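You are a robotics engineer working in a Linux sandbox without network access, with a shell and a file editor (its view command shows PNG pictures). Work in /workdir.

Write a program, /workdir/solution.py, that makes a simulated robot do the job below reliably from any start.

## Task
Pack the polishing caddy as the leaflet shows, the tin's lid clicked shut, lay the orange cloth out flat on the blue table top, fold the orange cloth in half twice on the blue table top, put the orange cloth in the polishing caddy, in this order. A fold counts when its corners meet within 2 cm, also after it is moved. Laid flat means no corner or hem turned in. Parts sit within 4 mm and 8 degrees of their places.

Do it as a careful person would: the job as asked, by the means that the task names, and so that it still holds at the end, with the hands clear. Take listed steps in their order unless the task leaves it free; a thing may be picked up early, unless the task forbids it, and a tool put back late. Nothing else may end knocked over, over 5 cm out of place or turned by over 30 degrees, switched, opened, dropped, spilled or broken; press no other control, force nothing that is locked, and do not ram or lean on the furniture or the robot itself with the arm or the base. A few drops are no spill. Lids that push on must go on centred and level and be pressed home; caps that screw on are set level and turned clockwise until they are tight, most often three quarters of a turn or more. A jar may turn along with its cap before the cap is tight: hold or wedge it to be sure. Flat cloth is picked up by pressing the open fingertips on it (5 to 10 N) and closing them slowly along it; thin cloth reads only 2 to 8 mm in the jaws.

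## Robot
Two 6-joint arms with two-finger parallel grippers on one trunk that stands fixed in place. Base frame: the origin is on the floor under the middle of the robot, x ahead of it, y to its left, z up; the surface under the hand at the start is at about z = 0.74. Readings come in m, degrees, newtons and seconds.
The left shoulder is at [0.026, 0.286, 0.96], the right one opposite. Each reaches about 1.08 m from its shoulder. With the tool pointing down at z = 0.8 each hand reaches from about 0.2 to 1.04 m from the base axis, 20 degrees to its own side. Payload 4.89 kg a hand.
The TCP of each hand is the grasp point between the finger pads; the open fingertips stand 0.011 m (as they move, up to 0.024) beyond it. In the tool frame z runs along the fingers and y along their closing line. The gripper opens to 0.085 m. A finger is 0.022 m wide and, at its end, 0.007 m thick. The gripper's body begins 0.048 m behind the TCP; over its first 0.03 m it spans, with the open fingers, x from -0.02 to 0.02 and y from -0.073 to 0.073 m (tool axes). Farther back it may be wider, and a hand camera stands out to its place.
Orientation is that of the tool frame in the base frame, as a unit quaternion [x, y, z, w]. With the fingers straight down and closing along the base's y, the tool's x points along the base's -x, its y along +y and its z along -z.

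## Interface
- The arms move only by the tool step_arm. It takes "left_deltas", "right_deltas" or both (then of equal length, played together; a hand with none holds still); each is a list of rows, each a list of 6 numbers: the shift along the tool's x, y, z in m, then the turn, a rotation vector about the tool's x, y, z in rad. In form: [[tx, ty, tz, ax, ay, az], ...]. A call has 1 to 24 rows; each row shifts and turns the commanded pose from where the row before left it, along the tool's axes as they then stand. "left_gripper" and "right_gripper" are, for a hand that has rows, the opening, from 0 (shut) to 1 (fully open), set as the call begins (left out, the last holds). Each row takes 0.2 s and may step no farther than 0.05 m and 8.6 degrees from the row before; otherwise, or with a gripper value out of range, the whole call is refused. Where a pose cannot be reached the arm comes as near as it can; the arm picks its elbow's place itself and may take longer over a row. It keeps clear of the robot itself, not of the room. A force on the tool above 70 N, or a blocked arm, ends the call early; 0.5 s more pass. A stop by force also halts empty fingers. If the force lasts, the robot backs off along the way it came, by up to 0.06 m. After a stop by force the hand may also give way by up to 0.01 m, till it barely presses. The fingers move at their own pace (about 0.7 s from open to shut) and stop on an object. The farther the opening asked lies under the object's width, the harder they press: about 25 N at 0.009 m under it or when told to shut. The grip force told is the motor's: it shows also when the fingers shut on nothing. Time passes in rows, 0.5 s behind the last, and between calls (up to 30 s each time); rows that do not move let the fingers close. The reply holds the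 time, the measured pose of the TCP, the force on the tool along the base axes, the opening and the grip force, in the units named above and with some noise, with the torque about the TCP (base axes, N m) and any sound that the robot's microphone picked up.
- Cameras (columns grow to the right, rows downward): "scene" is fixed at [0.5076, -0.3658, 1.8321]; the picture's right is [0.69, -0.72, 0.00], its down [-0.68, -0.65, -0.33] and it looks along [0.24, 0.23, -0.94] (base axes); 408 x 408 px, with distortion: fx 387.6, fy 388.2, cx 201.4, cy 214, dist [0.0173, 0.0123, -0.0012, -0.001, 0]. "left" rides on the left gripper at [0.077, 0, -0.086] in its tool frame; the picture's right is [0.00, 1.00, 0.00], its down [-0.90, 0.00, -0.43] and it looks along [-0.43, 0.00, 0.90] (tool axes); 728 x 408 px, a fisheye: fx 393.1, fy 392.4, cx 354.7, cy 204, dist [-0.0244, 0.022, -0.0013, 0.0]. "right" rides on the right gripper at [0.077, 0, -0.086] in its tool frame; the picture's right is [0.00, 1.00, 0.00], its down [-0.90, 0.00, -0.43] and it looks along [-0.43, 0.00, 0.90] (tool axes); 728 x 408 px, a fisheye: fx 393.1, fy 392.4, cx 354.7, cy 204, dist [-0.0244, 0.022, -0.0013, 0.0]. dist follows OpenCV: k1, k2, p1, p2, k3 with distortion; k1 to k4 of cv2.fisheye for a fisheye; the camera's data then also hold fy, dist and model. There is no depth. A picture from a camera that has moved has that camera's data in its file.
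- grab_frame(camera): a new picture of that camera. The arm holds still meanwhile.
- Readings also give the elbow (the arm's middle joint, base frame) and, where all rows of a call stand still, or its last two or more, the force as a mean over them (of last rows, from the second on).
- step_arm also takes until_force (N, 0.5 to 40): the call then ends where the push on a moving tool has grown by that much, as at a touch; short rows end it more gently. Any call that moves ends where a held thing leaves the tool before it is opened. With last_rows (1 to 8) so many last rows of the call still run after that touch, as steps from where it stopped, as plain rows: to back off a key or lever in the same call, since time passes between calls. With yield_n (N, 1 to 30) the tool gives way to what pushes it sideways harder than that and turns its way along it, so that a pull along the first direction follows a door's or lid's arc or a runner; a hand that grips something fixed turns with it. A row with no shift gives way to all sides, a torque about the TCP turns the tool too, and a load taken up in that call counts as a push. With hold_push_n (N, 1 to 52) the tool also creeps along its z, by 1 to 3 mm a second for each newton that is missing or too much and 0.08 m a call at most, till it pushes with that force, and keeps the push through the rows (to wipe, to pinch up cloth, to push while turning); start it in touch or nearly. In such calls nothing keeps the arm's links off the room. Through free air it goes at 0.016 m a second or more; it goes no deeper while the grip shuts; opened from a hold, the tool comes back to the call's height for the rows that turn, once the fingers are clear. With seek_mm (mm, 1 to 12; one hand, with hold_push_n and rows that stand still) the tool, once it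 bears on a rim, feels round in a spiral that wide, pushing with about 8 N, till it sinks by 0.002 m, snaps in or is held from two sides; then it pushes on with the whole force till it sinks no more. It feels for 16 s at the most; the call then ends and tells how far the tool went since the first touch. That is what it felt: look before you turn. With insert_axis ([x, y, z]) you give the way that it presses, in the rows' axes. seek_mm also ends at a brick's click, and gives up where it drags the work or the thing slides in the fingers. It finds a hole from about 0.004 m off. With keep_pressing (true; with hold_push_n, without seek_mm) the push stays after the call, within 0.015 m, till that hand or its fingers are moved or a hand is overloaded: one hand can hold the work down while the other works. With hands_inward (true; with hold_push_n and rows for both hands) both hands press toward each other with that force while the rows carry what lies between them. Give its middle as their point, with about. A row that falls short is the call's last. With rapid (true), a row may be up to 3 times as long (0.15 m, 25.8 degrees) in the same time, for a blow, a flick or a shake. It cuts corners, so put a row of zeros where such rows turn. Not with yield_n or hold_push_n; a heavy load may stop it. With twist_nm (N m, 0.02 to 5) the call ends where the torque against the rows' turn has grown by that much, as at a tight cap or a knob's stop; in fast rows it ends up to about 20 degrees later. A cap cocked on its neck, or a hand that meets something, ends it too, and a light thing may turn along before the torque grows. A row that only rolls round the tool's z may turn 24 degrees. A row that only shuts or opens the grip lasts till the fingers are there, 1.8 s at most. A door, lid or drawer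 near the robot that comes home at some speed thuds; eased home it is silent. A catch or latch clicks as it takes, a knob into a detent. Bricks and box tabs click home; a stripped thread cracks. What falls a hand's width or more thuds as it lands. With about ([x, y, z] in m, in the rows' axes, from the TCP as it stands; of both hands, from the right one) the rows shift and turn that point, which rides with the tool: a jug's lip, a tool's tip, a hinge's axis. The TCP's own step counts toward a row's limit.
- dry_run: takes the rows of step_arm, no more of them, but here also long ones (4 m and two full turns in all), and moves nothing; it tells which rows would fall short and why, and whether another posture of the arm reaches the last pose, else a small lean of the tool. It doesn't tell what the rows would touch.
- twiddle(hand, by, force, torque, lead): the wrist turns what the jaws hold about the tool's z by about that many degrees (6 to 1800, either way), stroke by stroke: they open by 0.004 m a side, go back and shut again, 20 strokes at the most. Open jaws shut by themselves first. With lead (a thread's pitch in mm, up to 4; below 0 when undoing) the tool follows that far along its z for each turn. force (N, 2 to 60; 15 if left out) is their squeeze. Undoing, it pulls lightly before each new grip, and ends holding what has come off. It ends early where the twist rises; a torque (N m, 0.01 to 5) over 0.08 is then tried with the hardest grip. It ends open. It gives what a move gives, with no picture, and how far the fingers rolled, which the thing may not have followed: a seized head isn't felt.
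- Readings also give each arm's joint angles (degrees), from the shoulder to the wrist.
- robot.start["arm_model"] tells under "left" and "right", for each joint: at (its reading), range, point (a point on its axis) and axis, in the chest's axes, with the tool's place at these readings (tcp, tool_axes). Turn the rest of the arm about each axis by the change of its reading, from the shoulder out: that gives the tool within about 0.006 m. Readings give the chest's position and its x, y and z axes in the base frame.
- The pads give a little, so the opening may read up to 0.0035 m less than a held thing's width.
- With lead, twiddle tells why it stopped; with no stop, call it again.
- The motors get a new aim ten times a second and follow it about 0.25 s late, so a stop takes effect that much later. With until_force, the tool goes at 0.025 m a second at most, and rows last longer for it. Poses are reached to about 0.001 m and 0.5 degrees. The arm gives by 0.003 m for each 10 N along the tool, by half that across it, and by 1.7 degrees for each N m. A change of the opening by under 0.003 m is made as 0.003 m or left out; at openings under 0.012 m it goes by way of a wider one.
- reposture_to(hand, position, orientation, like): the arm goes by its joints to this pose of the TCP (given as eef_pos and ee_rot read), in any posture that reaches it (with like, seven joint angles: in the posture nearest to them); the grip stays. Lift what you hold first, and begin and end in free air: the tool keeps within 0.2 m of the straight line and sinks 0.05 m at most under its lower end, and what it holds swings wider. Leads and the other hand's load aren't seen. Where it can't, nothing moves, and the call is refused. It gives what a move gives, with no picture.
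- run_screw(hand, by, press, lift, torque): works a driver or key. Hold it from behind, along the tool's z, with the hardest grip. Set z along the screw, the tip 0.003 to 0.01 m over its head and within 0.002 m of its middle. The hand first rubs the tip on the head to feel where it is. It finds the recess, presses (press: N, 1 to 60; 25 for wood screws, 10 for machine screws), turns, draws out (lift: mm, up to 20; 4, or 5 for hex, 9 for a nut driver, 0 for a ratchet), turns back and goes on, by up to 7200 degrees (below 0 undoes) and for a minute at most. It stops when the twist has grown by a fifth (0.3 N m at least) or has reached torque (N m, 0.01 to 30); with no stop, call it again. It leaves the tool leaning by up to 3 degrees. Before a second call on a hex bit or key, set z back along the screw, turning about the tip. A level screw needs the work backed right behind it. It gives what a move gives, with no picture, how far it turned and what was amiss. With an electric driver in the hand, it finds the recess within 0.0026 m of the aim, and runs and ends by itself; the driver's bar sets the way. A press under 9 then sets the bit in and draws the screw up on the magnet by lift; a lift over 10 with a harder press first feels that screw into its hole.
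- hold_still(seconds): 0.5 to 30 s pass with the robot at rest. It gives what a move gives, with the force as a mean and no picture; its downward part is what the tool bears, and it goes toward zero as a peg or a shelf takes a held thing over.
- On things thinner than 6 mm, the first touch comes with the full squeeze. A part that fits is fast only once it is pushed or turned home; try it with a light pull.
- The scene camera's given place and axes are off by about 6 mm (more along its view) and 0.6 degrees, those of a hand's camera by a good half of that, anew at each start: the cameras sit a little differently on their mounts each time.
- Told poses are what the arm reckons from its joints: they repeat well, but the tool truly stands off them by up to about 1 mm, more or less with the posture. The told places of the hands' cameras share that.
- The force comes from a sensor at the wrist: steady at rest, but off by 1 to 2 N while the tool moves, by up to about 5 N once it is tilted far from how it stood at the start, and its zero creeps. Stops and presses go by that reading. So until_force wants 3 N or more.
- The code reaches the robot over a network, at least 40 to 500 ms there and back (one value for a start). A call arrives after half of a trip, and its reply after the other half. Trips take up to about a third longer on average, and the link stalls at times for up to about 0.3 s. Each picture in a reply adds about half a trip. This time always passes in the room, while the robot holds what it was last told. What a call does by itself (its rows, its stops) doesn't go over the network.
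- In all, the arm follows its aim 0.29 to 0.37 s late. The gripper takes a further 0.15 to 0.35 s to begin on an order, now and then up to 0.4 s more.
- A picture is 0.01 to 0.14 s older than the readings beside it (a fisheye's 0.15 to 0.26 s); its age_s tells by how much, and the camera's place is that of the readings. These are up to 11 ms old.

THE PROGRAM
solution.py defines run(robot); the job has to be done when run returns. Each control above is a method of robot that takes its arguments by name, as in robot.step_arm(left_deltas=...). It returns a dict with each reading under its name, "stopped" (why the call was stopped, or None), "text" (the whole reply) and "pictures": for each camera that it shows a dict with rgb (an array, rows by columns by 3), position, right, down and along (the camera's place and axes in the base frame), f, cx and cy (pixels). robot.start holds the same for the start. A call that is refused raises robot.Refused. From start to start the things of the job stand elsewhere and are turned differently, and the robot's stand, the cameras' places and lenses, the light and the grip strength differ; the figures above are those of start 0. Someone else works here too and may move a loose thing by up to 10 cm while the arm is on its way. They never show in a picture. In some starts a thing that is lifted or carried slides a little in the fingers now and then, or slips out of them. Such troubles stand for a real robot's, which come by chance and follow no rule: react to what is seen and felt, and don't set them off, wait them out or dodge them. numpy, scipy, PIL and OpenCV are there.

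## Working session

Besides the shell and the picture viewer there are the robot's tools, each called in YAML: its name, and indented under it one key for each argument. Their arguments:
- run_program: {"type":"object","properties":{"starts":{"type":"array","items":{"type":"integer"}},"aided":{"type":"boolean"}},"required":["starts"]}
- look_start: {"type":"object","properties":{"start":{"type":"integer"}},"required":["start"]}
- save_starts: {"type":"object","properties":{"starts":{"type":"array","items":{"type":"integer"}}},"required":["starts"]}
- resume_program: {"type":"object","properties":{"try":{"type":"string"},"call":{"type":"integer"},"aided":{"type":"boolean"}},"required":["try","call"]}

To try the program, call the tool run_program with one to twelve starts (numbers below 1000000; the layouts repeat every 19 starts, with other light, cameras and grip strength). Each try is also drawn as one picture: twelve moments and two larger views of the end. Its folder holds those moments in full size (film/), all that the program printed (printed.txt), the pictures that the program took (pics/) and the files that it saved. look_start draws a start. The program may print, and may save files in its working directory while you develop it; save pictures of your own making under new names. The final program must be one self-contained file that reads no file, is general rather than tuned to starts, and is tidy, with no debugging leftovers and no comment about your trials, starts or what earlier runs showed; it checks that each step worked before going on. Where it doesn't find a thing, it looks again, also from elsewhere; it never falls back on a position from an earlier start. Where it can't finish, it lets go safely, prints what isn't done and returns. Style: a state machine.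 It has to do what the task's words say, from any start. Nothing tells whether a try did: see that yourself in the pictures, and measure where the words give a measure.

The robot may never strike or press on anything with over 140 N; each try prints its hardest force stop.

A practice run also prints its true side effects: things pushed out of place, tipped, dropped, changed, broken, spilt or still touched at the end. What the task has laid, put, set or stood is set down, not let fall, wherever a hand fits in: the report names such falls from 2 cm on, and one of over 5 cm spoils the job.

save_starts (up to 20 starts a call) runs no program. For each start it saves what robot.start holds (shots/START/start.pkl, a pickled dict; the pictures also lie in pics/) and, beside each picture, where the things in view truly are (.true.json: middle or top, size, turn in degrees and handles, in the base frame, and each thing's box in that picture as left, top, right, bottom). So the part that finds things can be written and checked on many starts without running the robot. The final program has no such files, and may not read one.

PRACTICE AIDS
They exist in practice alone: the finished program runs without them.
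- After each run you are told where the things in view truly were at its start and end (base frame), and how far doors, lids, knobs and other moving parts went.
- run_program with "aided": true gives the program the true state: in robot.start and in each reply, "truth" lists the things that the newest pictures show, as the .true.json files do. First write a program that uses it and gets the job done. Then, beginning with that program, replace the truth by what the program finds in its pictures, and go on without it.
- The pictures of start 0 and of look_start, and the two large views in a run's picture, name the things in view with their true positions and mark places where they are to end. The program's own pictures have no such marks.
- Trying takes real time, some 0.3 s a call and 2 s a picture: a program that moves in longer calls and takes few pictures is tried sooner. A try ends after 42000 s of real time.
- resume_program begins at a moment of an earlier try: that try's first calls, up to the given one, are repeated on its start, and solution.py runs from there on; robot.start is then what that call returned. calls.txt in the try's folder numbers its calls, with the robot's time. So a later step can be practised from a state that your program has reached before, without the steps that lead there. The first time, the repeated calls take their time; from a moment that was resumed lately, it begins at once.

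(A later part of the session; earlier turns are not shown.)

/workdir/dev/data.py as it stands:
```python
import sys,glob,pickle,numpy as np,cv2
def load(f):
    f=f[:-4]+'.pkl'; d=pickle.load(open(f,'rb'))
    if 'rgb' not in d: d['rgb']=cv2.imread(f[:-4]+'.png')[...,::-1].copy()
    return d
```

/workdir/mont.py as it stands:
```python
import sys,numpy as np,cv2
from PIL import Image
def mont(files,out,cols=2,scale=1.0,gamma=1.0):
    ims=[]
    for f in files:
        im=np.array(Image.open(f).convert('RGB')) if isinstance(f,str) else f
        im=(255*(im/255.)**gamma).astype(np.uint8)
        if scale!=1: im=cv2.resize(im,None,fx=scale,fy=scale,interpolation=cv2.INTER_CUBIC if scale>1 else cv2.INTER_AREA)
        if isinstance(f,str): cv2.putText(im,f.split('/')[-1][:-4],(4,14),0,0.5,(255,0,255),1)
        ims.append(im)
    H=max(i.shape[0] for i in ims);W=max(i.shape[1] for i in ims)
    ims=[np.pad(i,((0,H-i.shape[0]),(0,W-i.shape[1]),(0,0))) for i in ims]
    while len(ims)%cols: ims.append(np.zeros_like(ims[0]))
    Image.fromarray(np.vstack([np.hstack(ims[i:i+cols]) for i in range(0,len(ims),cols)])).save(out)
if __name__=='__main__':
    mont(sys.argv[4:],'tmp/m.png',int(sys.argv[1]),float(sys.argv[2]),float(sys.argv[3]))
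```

```bash
cd /workdir && cat src/vision.py && cat dev/off.py
```

```text
# ---------------------------------------------------------------- pictures

# hue from, hue to, least and most saturation, least and most value
COLOURS = {"table": (198, 230, 0.11, 0.46, 0.27, 1), "cloth": (16, 47, 0.24, 1, 0.3, 1), "yellow": (41, 68, 0.11, 1, 0.25, 1),
           "red": (-18, 13, 0.42, 1, 0.08, 1), "purple": (248, 295, 0.38, 1, 0.08, 1), "teal": (165, 197, 0.42, 1, 0.08, 1),
           "white": (0, 360, 0, 0.12, 0.6, 1), "dark": (0, 360, 0, 0.6, 0, 0.27), "grey": (0, 360, 0, 0.2, 0, 0.48)}


def remap(image, pixels):
    pixels = np.asarray(pixels, np.float32)
    return cv2.remap(image, pixels[..., 0], pixels[..., 1], cv2.INTER_LINEAR)


def blur(image, width):
    return cv2.GaussianBlur(image, (0, 0), width)


def grow(mask, by):
    """Widens a mask by so many cells, or narrows it for a negative number."""
    disc = cv2.getStructuringElement(cv2.MORPH_ELLIPSE, (2 * abs(by) + 1,) * 2)
    return (cv2.dilate if by > 0 else cv2.erode)(mask.astype(np.uint8), disc) > 0


def blobs(mask, least=1):
    """The connected parts of a mask, largest first."""
    _, labels, stats, _ = cv2.connectedComponentsWithStats(mask.astype(np.uint8))
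    order = 1 + np.argsort(-stats[1:, cv2.CC_STAT_AREA])
    return [labels == k for k in order[:6] if stats[k, cv2.CC_STAT_AREA] >= least]


def filled(shape, pixels):
    """The mask of the convex hull of some pixels."""
    hull = cv2.convexHull(np.round(pixels).astype(np.int32))
    return cv2.fillConvexPoly(np.zeros(shape[:2], np.uint8), hull, 1) > 0


def cells(mask):
    return np.argwhere(mask)[:, ::-1]


def ground(x0, x1, y0, y1, size, z=TABLE):
    """A level grid of points; x runs along its rows."""
    x, y = np.meshgrid(np.arange(x0, x1, size), np.arange(y0, y1, size))
    return np.stack([x, y, np.full_like(x, z)], -1)


class View:
    """A picture from a hand's fisheye camera: maps between the base frame and its pixels."""

    def __init__(self, picture, pose, opening, mount):
        self.picture, self.rgb = picture, np.asarray(picture["rgb"], np.float32) / 255
        self.focal, self.centre = np.array([picture["f"], picture["fy"]]), np.array([picture["cx"], picture["cy"]])
        self.hsv, self.masks = cv2.cvtColor(blur(self.rgb, 0.6), cv2.COLOR_RGB2HSV), {}
        self.remount(mount)
        self.clear = np.pad(np.ones(np.subtract(self.rgb.shape[:2], 4), bool), 2)
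        half, tip = opening / 2, tip_reach(opening)
        pad = box_points([-0.012, 0.012], [half - 0.001, half + 0.010], [tip + 0.001, tip - 0.038])
        knuckle = np.vstack([box_points([-0.012, 0.015], [half + 0.002, half + 0.018], [tip - 0.016]),
                             box_points([-0.02, 0.021], [half - 0.004, half + 0.029], [tip - 0.040]),
                             box_points([-0.02, 0.021], [0.004, half / 2 + 0.05], [tip - 0.08])])
        for piece in (pad, knuckle):
            for side in ([1, 1, 1], [1, -1, 1]):
                self.clear &= ~grow(filled(self.rgb.shape, self.pixels(pose[:3] + (piece * side) @ axes(pose).T)), 4)

    def remount(self, mount):
        """Places the camera: mount is its shift and turn from where it is said to be, in its own axes."""
        told = Rotation.from_matrix(np.column_stack([self.picture[k] for k in ("right", "down", "along")])).as_matrix()
        self.origin = self.picture["position"] + told @ mount[:3]
        self.axes = told @ spin(mount[3:])

    def bend(self, angle):
        return angle * np.polyval([*self.picture["dist"][3::-1], 1.0], angle ** 2)

    def pixels(self, points):
        p = (points - self.origin) @ self.axes
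        side = np.hypot(p[..., 0], p[..., 1]) + 1e-12
        return self.centre + self.focal * p[..., :2] * (self.bend(np.minimum(np.arctan2(side, p[..., 2]), 1.5)) / side)[..., None]

    def on_plane(self, pixels, z=TABLE):
        q = (pixels - self.centre) / self.focal
        angle = bent = norm(q)[..., None] + 1e-12
        for _ in range(6):
            angle = angle + bent - self.bend(angle)
        ray = np.concatenate([q * np.sin(angle) / bent, np.cos(angle)], -1) @ self.axes.T
        return self.origin + ray * (z - self.origin[2]) / np.minimum(ray[..., 2:], -1e-6)

    def mask(self, colour):
        """1 where the picture has this colour and 0 elsewhere; "shade" instead grows with darkness."""
        if colour not in self.masks:
            hue, saturation, value = np.moveaxis(self.hsv, -1, 0)
            if colour == "shade":
                found = -3 * np.log(value + 0.04)
            elif colour == "black":
                found = np.maximum(self.mask("dark"), self.mask("grey"))
            else:
                h0, h1, s0, s1, v0, v1 = COLOURS[colour]
                found = ((hue - h0) % 360 <= h1 - h0) & (s0 <= saturation) & (saturation <= s1 + 1e-4) & (v0 <= value) & (value <= v1 + 1e-4)
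            self.masks[colour] = found.astype(np.float32)
        return self.masks[colour]

    def sample(self, image, points):
        return remap(np.asarray(image, np.float32), self.pixels(points))

    def sees(self, points):
        return self.sample(self.clear, points) > 0.99


def survey_map(views, colour, grid):
    """For each point of the grid, the share of the views seeing it in which it has this colour; nan if unseen."""
    seen = np.array([view.sees(grid) for view in views])
    votes = np.array([view.sample(view.mask(colour), grid) for view in views])
    return np.where(seen.any(0), (seen * votes).sum(0) / np.maximum(seen.sum(0), 1), np.nan)


def scratches(view, grid):
    """The marks on the bare table top, as seen straight from above."""
    bare = grow(grow(view.sample(view.mask("table"), grid) > 0.5, 4), -12) & grow(view.sees(grid), -8)
    tint = view.sample(np.log((view.rgb[..., 0] + 0.02) / (view.rgb[..., 2] + 0.02)), grid)
    return np.clip(blur(tint, 1.0) - blur(tint, 3.5), -0.03, 0.06) * blur(bare.astype(np.float32), 1.5)


def matches(first, second, search, half=16):
    """Patches found in both maps: their cell in each, and a weight that knows a line from a spot."""
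    for row in range(half + search, first.shape[0] - half - search, 20):
        for col in range(half + search, first.shape[1] - half - search, 20):
            patch = first[row - half:row + half + 1, col - half:col + half + 1]
            if (patch[4:-4, 4:-4] > 0.012).sum() < 8:
                continue
            wide = half + search
            score = cv2.matchTemplate(second[row - wide:row + wide + 1, col - wide:col + wide + 1], patch, cv2.TM_CCORR_NORMED)
            r, c = np.unravel_index(np.argmax(score), score.shape)
            if score[r, c] < 0.75 or not (0 < r < 2 * search and 0 < c < 2 * search):
                continue
            s = score[r - 1:r + 2, c - 1:c + 2].astype(float)
            mixed = (s[0, 2] + s[2, 0] - s[0, 0] - s[2, 2]) / 4
            curve = np.array([[2 * s[1, 1] - s[1, 0] - s[1, 2], mixed], [mixed, 2 * s[1, 1] - s[0, 1] - s[2, 1]]])
            sharp, ways = np.linalg.eigh(curve)
            weight = np.sqrt(np.clip(sharp / max(sharp[1], 1e-9) - 0.12, 0, 1))[:, None] * ways.T
            fine = np.linalg.solve(curve + 0.01 * np.eye(2), [(s[1, 2] - s[1, 0]) / 2, (s[2, 1] - s[0, 1]) / 2])
            yield np.array([col, row]), np.array([col + c - search, row + r - search]) + np.clip(fine, -1, 1), weight


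def calibrate(views):
    """Finds how a camera really sits on its hand, so that its pictures of the table's marks agree."""
    middle, size, mount = np.mean([view.origin for view in views], 0), 0.001, np.zeros(6)
    grid = ground(middle[0] - 0.3, middle[0] + 0.3, middle[1] - 0.35, middle[1] + 0.35, size)
    spread = np.repeat([0.003, 0.3], 3)
    for search in (14, 3):
        maps, pairs = [scratches(view, grid) for view in views], []
        for i, j in combinations(range(len(views)), 2):
            found = list(matches(maps[i], maps[j], search))
            if found:
                *places, weights = map(np.array, zip(*found))
                pairs.append((weights, [(views[k], views[k].pixels(grid[0, 0] + np.pad(p, ((0, 0), (0, 1))) * size))
                                        for k, p in zip((i, j), places)]))
        if sum(len(weights) for weights, _ in pairs) < 25:
            raise Trouble("too few marks on the table to set up a camera")

        def misfit(scaled):
            for view in views:
                view.remount(scaled * spread)
            gaps = [weights @ (a.on_plane(p) - b.on_plane(q))[:, :2, None] for weights, ((a, p), (b, q)) in pairs]
            return np.r_[np.concatenate(gaps).ravel() / 0.0005, 0.5 * scaled]

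        best = least_squares(misfit, mount / spread, loss="soft_l1" if search > 3 else "cauchy").x
        mount, left = best * spread, misfit(best)
    return mount, len(left) // 2, np.percentile(abs(left[abs(left) > 0]), [50, 90]) * 0.5


# ---------------------------------------------------------------- fitting shapes to pictures

Piece = namedtuple("Piece", "points colour solid")      # a convex piece of a thing, in the thing's own axes
Fit = namedtuple("Fit", "origin frame share count")     # share: of the outline in sight, what the pictures bear out


def turned_piece(profile, colour, solid=True, middle=(0.0, 0.0, 0.0)):
    """A round piece, from (radius, height) pairs."""
    ring = np.array([toward(a) for a in range(0, 360, 10)])
    return Piece(np.vstack([ring * r + Z * z + middle for r, z in profile]), colour, solid)


def contours(view, pieces, origin, frame):
    """For each piece, points on its outline that nothing of the thing hides, with the way the outline runs there."""
    eye = (view.origin - origin) @ frame
    ahead = unit(np.vstack([piece.points for piece in pieces]).mean(0) - eye)
    across = np.linalg.svd(ahead[None])[2][1:]
    across[1] = np.cross(ahead, across[0])
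    drawn = lambda p: (p - eye) @ across.T / np.maximum((p - eye) @ ahead, 0.01)[:, None]
    rims = [piece.points[cv2.convexHull(drawn(piece.points).astype(np.float32), returnPoints=False).ravel()] for piece in pieces]
    for piece, rim in zip(pieces, rims):
        runs = np.roll(rim, -1, 0) - rim
        ends = np.cumsum(norm(runs))
        marks = np.arange(0.001, ends[-1], max(0.002, ends[-1] / 150))
        k = np.searchsorted(ends, marks)
        points, ways = rim[k] + runs[k] * (1 - (ends[k] - marks) / norm(runs[k]))[:, None], runs[k] / norm(runs[k])[:, None]
        keep = np.ones(len(points), bool)
        for other, hull in zip(pieces, map(drawn, rims)):
            if piece.solid and other.solid and other is not piece:
                inward = (np.roll(hull, -1, 0) - hull)[:, ::-1] * [-1, 1]
                keep &= ((drawn(points)[:, None] - hull) * inward / norm(inward)[:, None]).sum(-1).min(1) < -0.004
        yield piece.colour, points[keep], ways[keep]


def edges(view, colour, pixels, normals, span):
    """How far along each outward normal the colour ends, and whether it clearly does."""
    steps = np.arange(-span - 2, span + 2.1, 0.5)
    line = pixels[:, None] + normals[:, None] * steps[:, None]
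    rgb, inside = remap(view.rgb, line), remap(view.mask(colour), line)
    steep, ending = norm(rgb[:, 6:-2] - rgb[:, 2:-6]), np.clip(inside[:, :-8] - inside[:, 8:], 0, 1)
    steps, rows = steps[4:-4], np.arange(len(pixels))
    best = np.argmax(np.sqrt(steep) * ending * np.exp(-0.5 * (steps / span) ** 2), 1)
    weights = (steep / (steep[rows, best, None] + 1e-6)) ** 4 * (abs(steps - steps[best, None]) <= 1.5) + 1e-9
    hidden = remap(view.clear.astype(np.float32), line[:, len(line[0]) // 2 + np.array([-4, 4])]).min(1) < 0.99
    return weights @ steps / weights.sum(1), (ending[rows, best] > 0.45) & ~hidden, ~hidden


def fit(views, pieces, origin, frame, loose, spans=(10, 5, 3, 2)):
    """Moves a shape till its outlines lie on edges in the pictures.

    loose tells how far it may be off along (m) and about (degrees) its own x, y and z.
    """
    free, loose = np.flatnonzero(loose), np.array(loose, float)
    guess, good, seen = np.zeros(len(free)), 0, 0

    def placed(scaled):
        change = np.zeros(6)
        change[free] = scaled * loose[free]
        return origin + frame @ change[:3], frame @ spin(change[3:])

    def misfit(scaled):
        o, f = placed(scaled)
        return np.concatenate([((view.pixels(o + p @ f.T) - aim) * n).sum(1) for view, p, aim, n in found] + [scaled])

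    for span in spans:
        (o, f), found, seen = placed(guess), [], 0
        for view in views:
            for colour, points, ways in contours(view, pieces, o, f):
                if len(points):
                    pixels = view.pixels(o + points @ f.T)
                    along = view.pixels(o + (points + 1e-4 * ways) @ f.T) - pixels
                    normals = along[:, ::-1] * [1, -1] / (norm(along)[:, None] + 1e-12)
                    offsets, clear, in_sight = edges(view, colour, pixels, normals, span)
                    found.append((view, points[clear], (pixels + normals * offsets[:, None])[clear], normals[clear]))
                    seen += in_sight.sum()
        if sum(len(f[1]) for f in found) < 10:
            return Fit(o, f, 0.0, 0)
        result = least_squares(misfit, guess, loss="cauchy", f_scale=max(0.7, span / 4), xtol=1e-3, ftol=1e-4)
        guess, good = result.x, int((abs(result.fun[:-len(free)]) < 1.3).sum())
    return Fit(*placed(guess), good / max(seen, 1), good)
import sys,glob,pickle,time,os; sys.path[:0]=['/workdir','/workdir/dev']
from data import load
from mont import mont
for _f in('motion','pack','vision','finders'):
    if os.path.exists(f'/workdir/src/{_f}.py'): exec(compile(open(f'/workdir/src/{_f}.py').read(),f'/workdir/src/{_f}.py','exec'))
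np.set_printoptions(suppress=True,precision=2,linewidth=200)
def view(f,mount=np.zeros(6)):
    d=load(f); h={'l':'left','r':'right'}[f[-5]]; r=d['reading']
    v=View(d,pose_of(r[h+'_eef_pos'],Rotation.from_quat(r[h+'_ee_rot']).as_matrix(),0),r[h+'_width'],mount); v.T=d['truth']; v.all=d['all']; v.name=f; v.pose=pose_of(r[h+'_eef_pos'],Rotation.from_quat(r[h+'_ee_rot']).as_matrix(),0); v.width=r[h+'_width']
    return v
S17=(0,1,2,3,4,5,7,10,11,12,14,17)
M=pickle.load(open('/workdir/tmp/mounts.pkl','rb')) if os.path.exists('/workdir/tmp/mounts.pkl') else {}
def views(run,s,pat):
    return [view(f,M.get((s,f[-5]),np.zeros(6))) for f in sorted(glob.glob(f'/workdir/runs/{run}_start{s}/{pat}.png')) if f[-5]!='s']
def img(v): return (v.rgb*255).astype(np.uint8).copy()
def draw(v,im,pieces,o,f,col=(255,0,255),k=1):
    for c,p,w in contours(v,pieces,o,f):
        for q in v.pixels(o+p@f.T): cv2.circle(im,tuple(np.round((q+.5)*k-.5).astype(int).tolist()),0 if k<3 else 1,col,-1)
def crop(v,pieces,o,f,k=4,half=55,centre=None):
    im=cv2.resize(img(v),None,fx=k,fy=k,interpolation=cv2.INTER_CUBIC); draw(v,im,pieces,o,f,(0,255,0),k)
    c=(v.pixels(o+f@np.vstack([p.points for p in pieces]).mean(0))*k).astype(int)+half*k; im=np.pad(im,((half*k,)*2,(half*k,)*2,(0,0)))
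    return im[c[1]-half*k:c[1]+half*k,c[0]-half*k:c[0]+half*k]
```

```bash
cd /workdir && cat dev/p1.py && cat dev/hook.py dev/fake.py dev/data.py mk.py mont.py
```

```text
class Job:
    def __init__(s,robot,V):
        s.robot=robot; s.arms=Arms(robot); s.V=V; s.parts={}; s.packed=[]
    def look(s,cam): return s.robot.grab_frame(camera=cam)
    def truth(s):
        T=s.robot.T; K=T['polishing caddy']; s.caddy=np.array([*K['centre'][:2],K['yaw']])
        for n in PARTS: s.parts[n]=np.array(T[n]['centre'])-Z*PARTS[n].height/2
        s.edge=T['blue table top_top']['top'][0]-0.39; s.cloth=np.array(T['orange cloth']['corners'])
        L=T.get('caddy leaflet'); s.leaf=np.zeros((0,4))
        if L: s.leaf=np.vstack([as_posts(outline(rectangle(-.21,.21,-d,d,z),0.03)@turn(L['yaw']).T+flat(L['centre']),0.01) for d,z in((.09,.80),(.06,.89),(.03,1.0))])
    def survey(s):
        s.arms.go({h:at_ for h,at_ in(('left',pose_at([0.56,0.28,1.02])),('right',pose_at([0.56,-0.33,1.02])))})
        for h in HANDS: s.look(h)
        for a in(1,-1):
            s.arms.go({'left':pose_at([0.60,0.28-0.07*a,1.02],80*a),'right':pose_at([0.60,-0.33-0.07*a,1.02],80*a)})
            for h in HANDS: s.look(h)
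        s.look('scene'); s.truth()
    def posts(s,but=()):
        rows=[[*s.parts[n][:2],PARTS[n].width/2,s.parts[n][2]+PARTS[n].height] for n in s.parts if n not in but]
        tray=outline(on_caddy(s.caddy,rectangle(-0.1075,0.1075,-0.138,0.0685,RIM)),0.006)
        block=outline(on_caddy(s.caddy,rectangle(-0.105,0.105,0.075,0.135,BLOCK-0.002)))
        cloth=outline(s.cloth*[1,1,0]+Z*(TABLE+0.006))
        return np.vstack([rows,as_posts(tray,0.002),as_posts(block,0.005),as_posts(cloth,0.003),s.leaf])
    def best_yaw(s,h,name,foot,tilt,opening,rise,near):
        posts=s.posts((name,TIN) if name==LID and foot[2]>BLOCK else (name,)); posts=posts[norm(posts[:,:2]-foot[:2])<0.3]
        hull=hand_points(opening); best=(np.inf,None)
        for yaw in range(-195,226,15):
            P=holding(name,foot,yaw,tilt)
            if min(s.arms.reach[h].spare(P),s.arms.reach[h].spare(shifted(P,Z*rise)))<0.012: continue
            pts=hull@axes(P).T+P[:3]; gap=clearance(pts,posts)
            if gap<0.002: continue
            cost=abs(yaw-near)/90+0.02/min(gap,0.03)+max(0,-P[4])/10
            if cost<best[0]: best=(cost,yaw)
        return best
    def plan(s,h,name,foot,goal):
        best=(np.inf,)
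        for tilt in(0,10,-10,20,-20,30,-30):
            if abs(tilt)>s.V['tilt'] and h=='right' and foot[1]>0.1 and s.moved!=name: continue
            c,yaw=s.best_yaw(h,name,foot,tilt,wide(name),0.11,10)
            if yaw is None: continue
            c2,yaw2=s.best_yaw(h,name,goal,tilt,PARTS[name].width+0.012,0.09,yaw*0.5)
            if c+c2+abs(tilt)/6<best[0]: best=(c+c2+abs(tilt)/6,tilt,yaw,yaw2)
        return best
    def spot(s,name):
        posts=s.posts((name,)); r=PARTS[name].width/2; C=[]
        for p in box_points(np.arange(s.edge+0.06,s.edge+0.36,0.03),np.arange(-0.3,0.36,0.03),[TABLE]):
            if cv2.pointPolygonTest(s.cloth[:,:2].astype(np.float32),tuple(p[:2]),False)>0 or norm(p[:2]-s.caddy[:2])<0.15: continue
            gap=clearance(p[None],posts)-r
            if gap<0.02 or min(s.arms.reach[h].spare(holding(name,p+Z*0.11,0,0)) for h in HANDS)<0.02: continue
            C.append((norm(p-s.parts[name])+norm(p-seat(s.caddy,name))+0.01/min(gap,0.06),p))
        for c,p in sorted(C,key=lambda c:c[0])[:12]:
            if s.plan('right',name,p,seat(s.caddy,name))[0]<20:
                pl=s.plan('left',name,s.parts[name],p)
                if pl[0]<30: return p,pl
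        raise Trouble('no spot')
    def travel(s,h,goal,name=None,grip=None):
        A=s.arms; o=OTHER[h]; start=A.aim[h]; posts=s.posts((name,)); hull=hand_points(A.width(h) if grip is None else max(grip,A.width(h)))
        if name: hull=np.vstack([hull,s.load])
        best=(np.inf,)
        for z in np.arange(0.80,1.02,0.02):
          for via in(0,0.1):
            a,b=start.copy(),goal.copy(); a[2]=max(a[2],z); b[2]=max(b[2],z); m=shifted((a+b)/2,-X*via)
            line=np.vstack([np.linspace(a,m,int(norm((a-m)[:3])/0.02)+2),np.linspace(m,b,int(norm((b-m)[:3])/0.02)+2)])
            gap=min(clearance(hull@axes(p).T+p[:3],posts) for p in line); sp=min(A.reach[h].spare(p) for p in line[::2])
            cost=z+via+10*max(0,0.015-gap)*10+100*max(0,0.005-sp)
            if cost<best[0]: best=(cost,a,m,b,gap,sp)
          if best[0]<z+0.02: break
        log('travel',h,best[1][2],best[3][2],best[4],best[5])
        W=[w for w in(best[1],best[2],best[3],goal)]; W=[w for w,p in zip(W,[start]+W) if norm(w-p)>1e-4] or [goal]
        if norm(A.aim[o]-PARK[o])>0.01:
            up=A.aim[o].copy(); up[2]=max(up[2],0.93)
            if norm((A.aim[o]-goal)[:3])<0.55 or up[2]>A.aim[o][2]: A.go({o:(up+PARK[o]*0.15)/1.15},{o:PARK[o]},grip=FULL)
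            else: A.go({o:PARK[o],h:W.pop(0)})
        if W: A.go(*[{h:w} for w in W],grip=grip)
    def pick(s,h,name,goal,pl):
        A=s.arms; part=PARTS[name]
        for _ in range(3):
            c,tilt,yaw,yaw2=pl; foot=s.parts[name]; log('pick',h,name,foot,pl)
            s.travel(h,shifted(holding(name,foot,yaw,tilt),Z*0.10),grip=wide(name))
            s.look(h); s.truth()
            if norm(foot-s.parts[name])<0.008: break
            log('MOVED',name); pl=s.plan(h,name,s.parts[name],goal)
            if pl[0]>50: return False
        P=holding(name,s.parts[name],yaw,tilt)
        A.go({h:shifted(P,Z*(part.height-part.grip+0.006))},step=0.03)
        A.go({h:P},until_force=6)
        A.stay([h],1,grip=part.width-0.012)
        if abs(A.width(h)-part.width)>0.007: raise Trouble('missed')
        ring=np.array([toward(a) for a in range(0,360,45)])*part.width/2
        s.load=(ring+s.parts[name]-P[:3])@axes(P); s.tilt=tilt
        return True
    def set_down(s,h,name,foot,yaw):
        A=s.arms; P=holding(name,foot,yaw,s.tilt)
        s.travel(h,shifted(P,Z*0.04),name); s.look(h)
        A.go({h:shifted(P,Z*0.008)},step=0.02); A.move({h:shifted(P,-Z*0.012)},until_force=4,step=0.004)
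        s.let_go(h,name); s.look(h); s.truth(); log('set',name,s.parts[name]-foot,s.robot.T[name].get('tilt'))
    def let_go(s,h,name):
        A=s.arms; A.stay([h],1,grip=PARTS[name].width+0.012); A.nudge([h],Z*(PARTS[name].height-PARTS[name].grip+0.035),step=0.025)
    def insert(s,name):
        A=s.arms; h='right'
        for _ in range(3):
            foot=seat(s.caddy,name); c,yaw=s.best_yaw(h,name,foot,s.tilt,PARTS[name].width+0.012,0.09,A.aim[h][3]*0.5); log('insert',name,c,yaw)
            s.travel(h,shifted(holding(name,foot,yaw,s.tilt),Z*0.06),name); s.look(h); s.truth()
            if norm(foot-seat(s.caddy,name))<0.008: break
            log('MOVED caddy')
        off=s.V['err']*toward(np.random.default_rng(int(foot[0]*1e4)).uniform(0,360))
        foot=seat(s.caddy,name); P=holding(name,foot+off,yaw,s.tilt); log('inhand',name,s.parts[name]-(A.aim[h]-holding(name,np.zeros(3),yaw,s.tilt))[:3],s.robot.T[name].get('tilt'),'off',off)
        A.go({h:shifted(P,Z*(0.017 if name==LID else 0.022))},step=0.02); A.move({h:shifted(P,-Z*0.008)},until_force=4,step=0.004)
        high=lambda:A.measured(h)[2]-P[2]; log('high',high()); down=(axes(P).T@-Z).tolist()
        if high()>0.008:
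            A.stay([h],2,hold_push_n=10,seek_mm=5,insert_axis=down); log('high',high(),(A.measured(h)-P)[:2])
        if name==LID:
            if s.V['press']=='hold':
                A.stay([h],6,hold_push_n=48,insert_axis=down); log('high',high())
                A.nudge([h],Z*0.012); s.let_go(h,name)
            else:
                s.let_go(h,name); s.look(h); s.truth(); log('lid',s.parts[name]-foot,s.robot.T[name].get('tilt'))
                Q=pose_at(foot+Z*0.013,yaw,toward(yaw)[:2]*min(abs(s.tilt),10)*np.sign(s.tilt),TIP)
                A.go({h:shifted(Q,Z*0.03)},grip=0); A.go({h:shifted(Q,Z*0.012)}); A.move({h:shifted(Q,-Z*0.01)},until_force=4,step=0.004)
                A.stay([h],6,hold_push_n=48); A.nudge([h],Z*0.06,grip=FULL)
        else: s.let_go(h,name)
        s.look(h); s.truth(); log('RESULT',name,s.parts[name]-seat(s.caddy,name),s.robot.T[name].get('tilt'),s.caddy)
    def pack(s,name):
        s.moved=None
        for _ in range(4):
            goal=seat(s.caddy,name); pl=s.plan('right',name,s.parts[name],goal)
            if pl[0]<20:
                if s.pick('right',name,goal,pl): s.insert(name); return
            else:
                p,pl=s.spot(name)
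                if s.pick('left',name,p,pl): s.set_down('left',name,p,pl[3]); s.moved=name
def run(robot):
    spy=Spy(robot); k=KEYS.get(round(float(robot.start['pictures']['scene']['position'].sum()),4),0)
    V=dict(tilt=(30,0,20)[k%3],press=('hold','tips')[k%2],err=(0,0.002,0.001,0.003)[k%4]); log(k,V)
    try:
        J=Job(spy,V); J.survey()
        for n in PARTS: J.pack(n)
        J.travel('right',pose_at(at(J.caddy,0.98)-X*0.05),grip=FULL); J.look('right'); J.look('scene')
    except Exception: log(traceback.format_exc()[-900:])

import pickle, traceback, time
_f=open('log.txt','w')
def log(*a):
    print(*[np.round(x,4).tolist() if isinstance(x,np.ndarray) else (round(float(x),4) if isinstance(x,float) else x) for x in a],file=_f,flush=True)
def things(r):
    return {x['name']+('_top' if 'top' in x else ''):x for x in (r.get('truth') or [])}
class Spy:
    def __init__(s,robot): s.r=robot; s.start=robot.start; s.Refused=robot.Refused; s.n=0; s.last=robot.start; s.T=things(robot.start); s.calls=0; s.tag=None
    def who(s):
        import sys; f=sys._getframe(2); n=[]
        while f and len(n)<2:
            if f.f_code.co_name not in('move','go','stay','nudge','settle','look','<lambda>','<listcomp>','<dictcomp>'): n.append(f.f_code.co_name)
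            f=f.f_back
        return n[1]+'.'+n[0]
    def step_arm(s,**k):
        L=s.last=s.r.step_arm(**k); s.calls+=1; s.T.update(things(L))
        hs=[h for h in HANDS if h+'_deltas' in k]
        notes=[l[:230] for l in L['text'].split('\n') if not l.startswith(('left_','right_','clock','chest','stops so')) and 'joints allow' not in l]
        log(f'#{s.calls} t{L["clock"]}',s.who(),len(k[hs[0]+'_deltas']),{a:(round(v,2) if isinstance(v,float) else v) for a,v in k.items() if 'deltas' not in a and 'axis' not in a},*[f"{h[0]} {L[h+'_eef_pos']} F{L[h+'_ft_force']} w{L[h+'_width']}" for h in hs],*notes)
        return L
    def dry_run(s,**k): s.calls+=1; return s.r.dry_run(**k)
    def hold_still(s,**k): s.calls+=1; return s.r.hold_still(**k)
    def grab_frame(s,camera):
        r=s.r.grab_frame(camera=camera); s.calls+=1; s.T.update(things(r)); tag=s.tag or s.who().split('.')[1]; s.tag=None
        d=dict(r['pictures'][camera]); d['truth']=things(r); d['all']=dict(s.T); d['reading']={k:v for k,v in s.last.items() if k not in('pictures','truth','text','arm_model')}
        name=f'p{s.n:02d}_{tag}_{camera[0]}'; cv2.imwrite(name+'.png',np.asarray(d.pop('rgb'))[...,::-1]); pickle.dump(d,open(name+'.pkl','wb')); s.n+=1
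        log(f'#{s.calls} pic',name)
        return r
"""Kinematic stand-in for catching plain Python errors before a real try."""
import sys,pickle,json,os,numpy as np
from scipy.spatial.transform import Rotation as R
sys.path.insert(0,'/workdir')
from tools_tab import truth
class Fake:
    class Refused(Exception): pass
    def __init__(s,n):
        os.chdir('/workdir'); s.start=pickle.load(open(f'shots/{n}/start.pkl','rb')); s.T=list(truth(n).values()); s.start['truth']=s.T; os.chdir('/workdir/tmp')
        s.st=dict(s.start); s.t=0
    def step_arm(s,**k):
        s.st=dict(s.st); n=0
        for h in('left','right'):
            if h+'_deltas' not in k: continue
            p=np.array(s.st[h+'_eef_pos']); Q=R.from_quat(s.st[h+'_ee_rot']); rows=k[h+'_deltas']; n=len(rows); assert 1<=n<=24
            for r in rows:
                assert np.linalg.norm(r[:3])<=0.05 and np.degrees(np.linalg.norm(r[3:]))<=8.6,r
                p=p+Q.apply(r[:3]); Q=Q*R.from_rotvec(r[3:])
            s.st[h+'_eef_pos']=p.round(4); s.st[h+'_ee_rot']=Q.as_quat()
        s.t+=n*0.2+0.8; s.st['clock']=round(s.t,1); s.st['stopped']=None; s.st['text']=''
        return s.st
    def grab_frame(s,camera): return {'pictures':s.start['pictures'],'truth':s.T,'text':'','stopped':None}
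    def hold_still(s,seconds): return s.st
import sys,glob,pickle,numpy as np,cv2
def load(f):
    f=f[:-4]+'.pkl'; d=pickle.load(open(f,'rb'))
    if 'rgb' not in d: d['rgb']=cv2.imread(f[:-4]+'.png')[...,::-1].copy()
    return d
import sys,pickle
S=[int(x) for x in sys.argv[1].split(',')]
K={round(float(pickle.load(open(f'shots/{s}/start.pkl','rb'))['pictures']['scene']['position'].sum()),4):i for i,s in enumerate(S)}
assert len(K)==len(S)
open('solution.py','w').write(''.join(open(f).read() for f in sys.argv[2:])+f'\nKEYS={K}\n')
import sys,numpy as np,cv2
from PIL import Image
def mont(files,out,cols=2,scale=1.0,gamma=1.0):
    ims=[]
    for f in files:
        im=np.array(Image.open(f).convert('RGB')) if isinstance(f,str) else f
        im=(255*(im/255.)**gamma).astype(np.uint8)
        if scale!=1: im=cv2.resize(im,None,fx=scale,fy=scale,interpolation=cv2.INTER_CUBIC if scale>1 else cv2.INTER_AREA)
        if isinstance(f,str): cv2.putText(im,f.split('/')[-1][:-4],(4,14),0,0.5,(255,0,255),1)
        ims.append(im)
    H=max(i.shape[0] for i in ims);W=max(i.shape[1] for i in ims)
    ims=[np.pad(i,((0,H-i.shape[0]),(0,W-i.shape[1]),(0,0))) for i in ims]
    while len(ims)%cols: ims.append(np.zeros_like(ims[0]))
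    Image.fromarray(np.vstack([np.hstack(ims[i:i+cols]) for i in range(0,len(ims),cols)])).save(out)
if __name__=='__main__':
    mont(sys.argv[4:],'tmp/m.png',int(sys.argv[1]),float(sys.argv[2]),float(sys.argv[3]))
```

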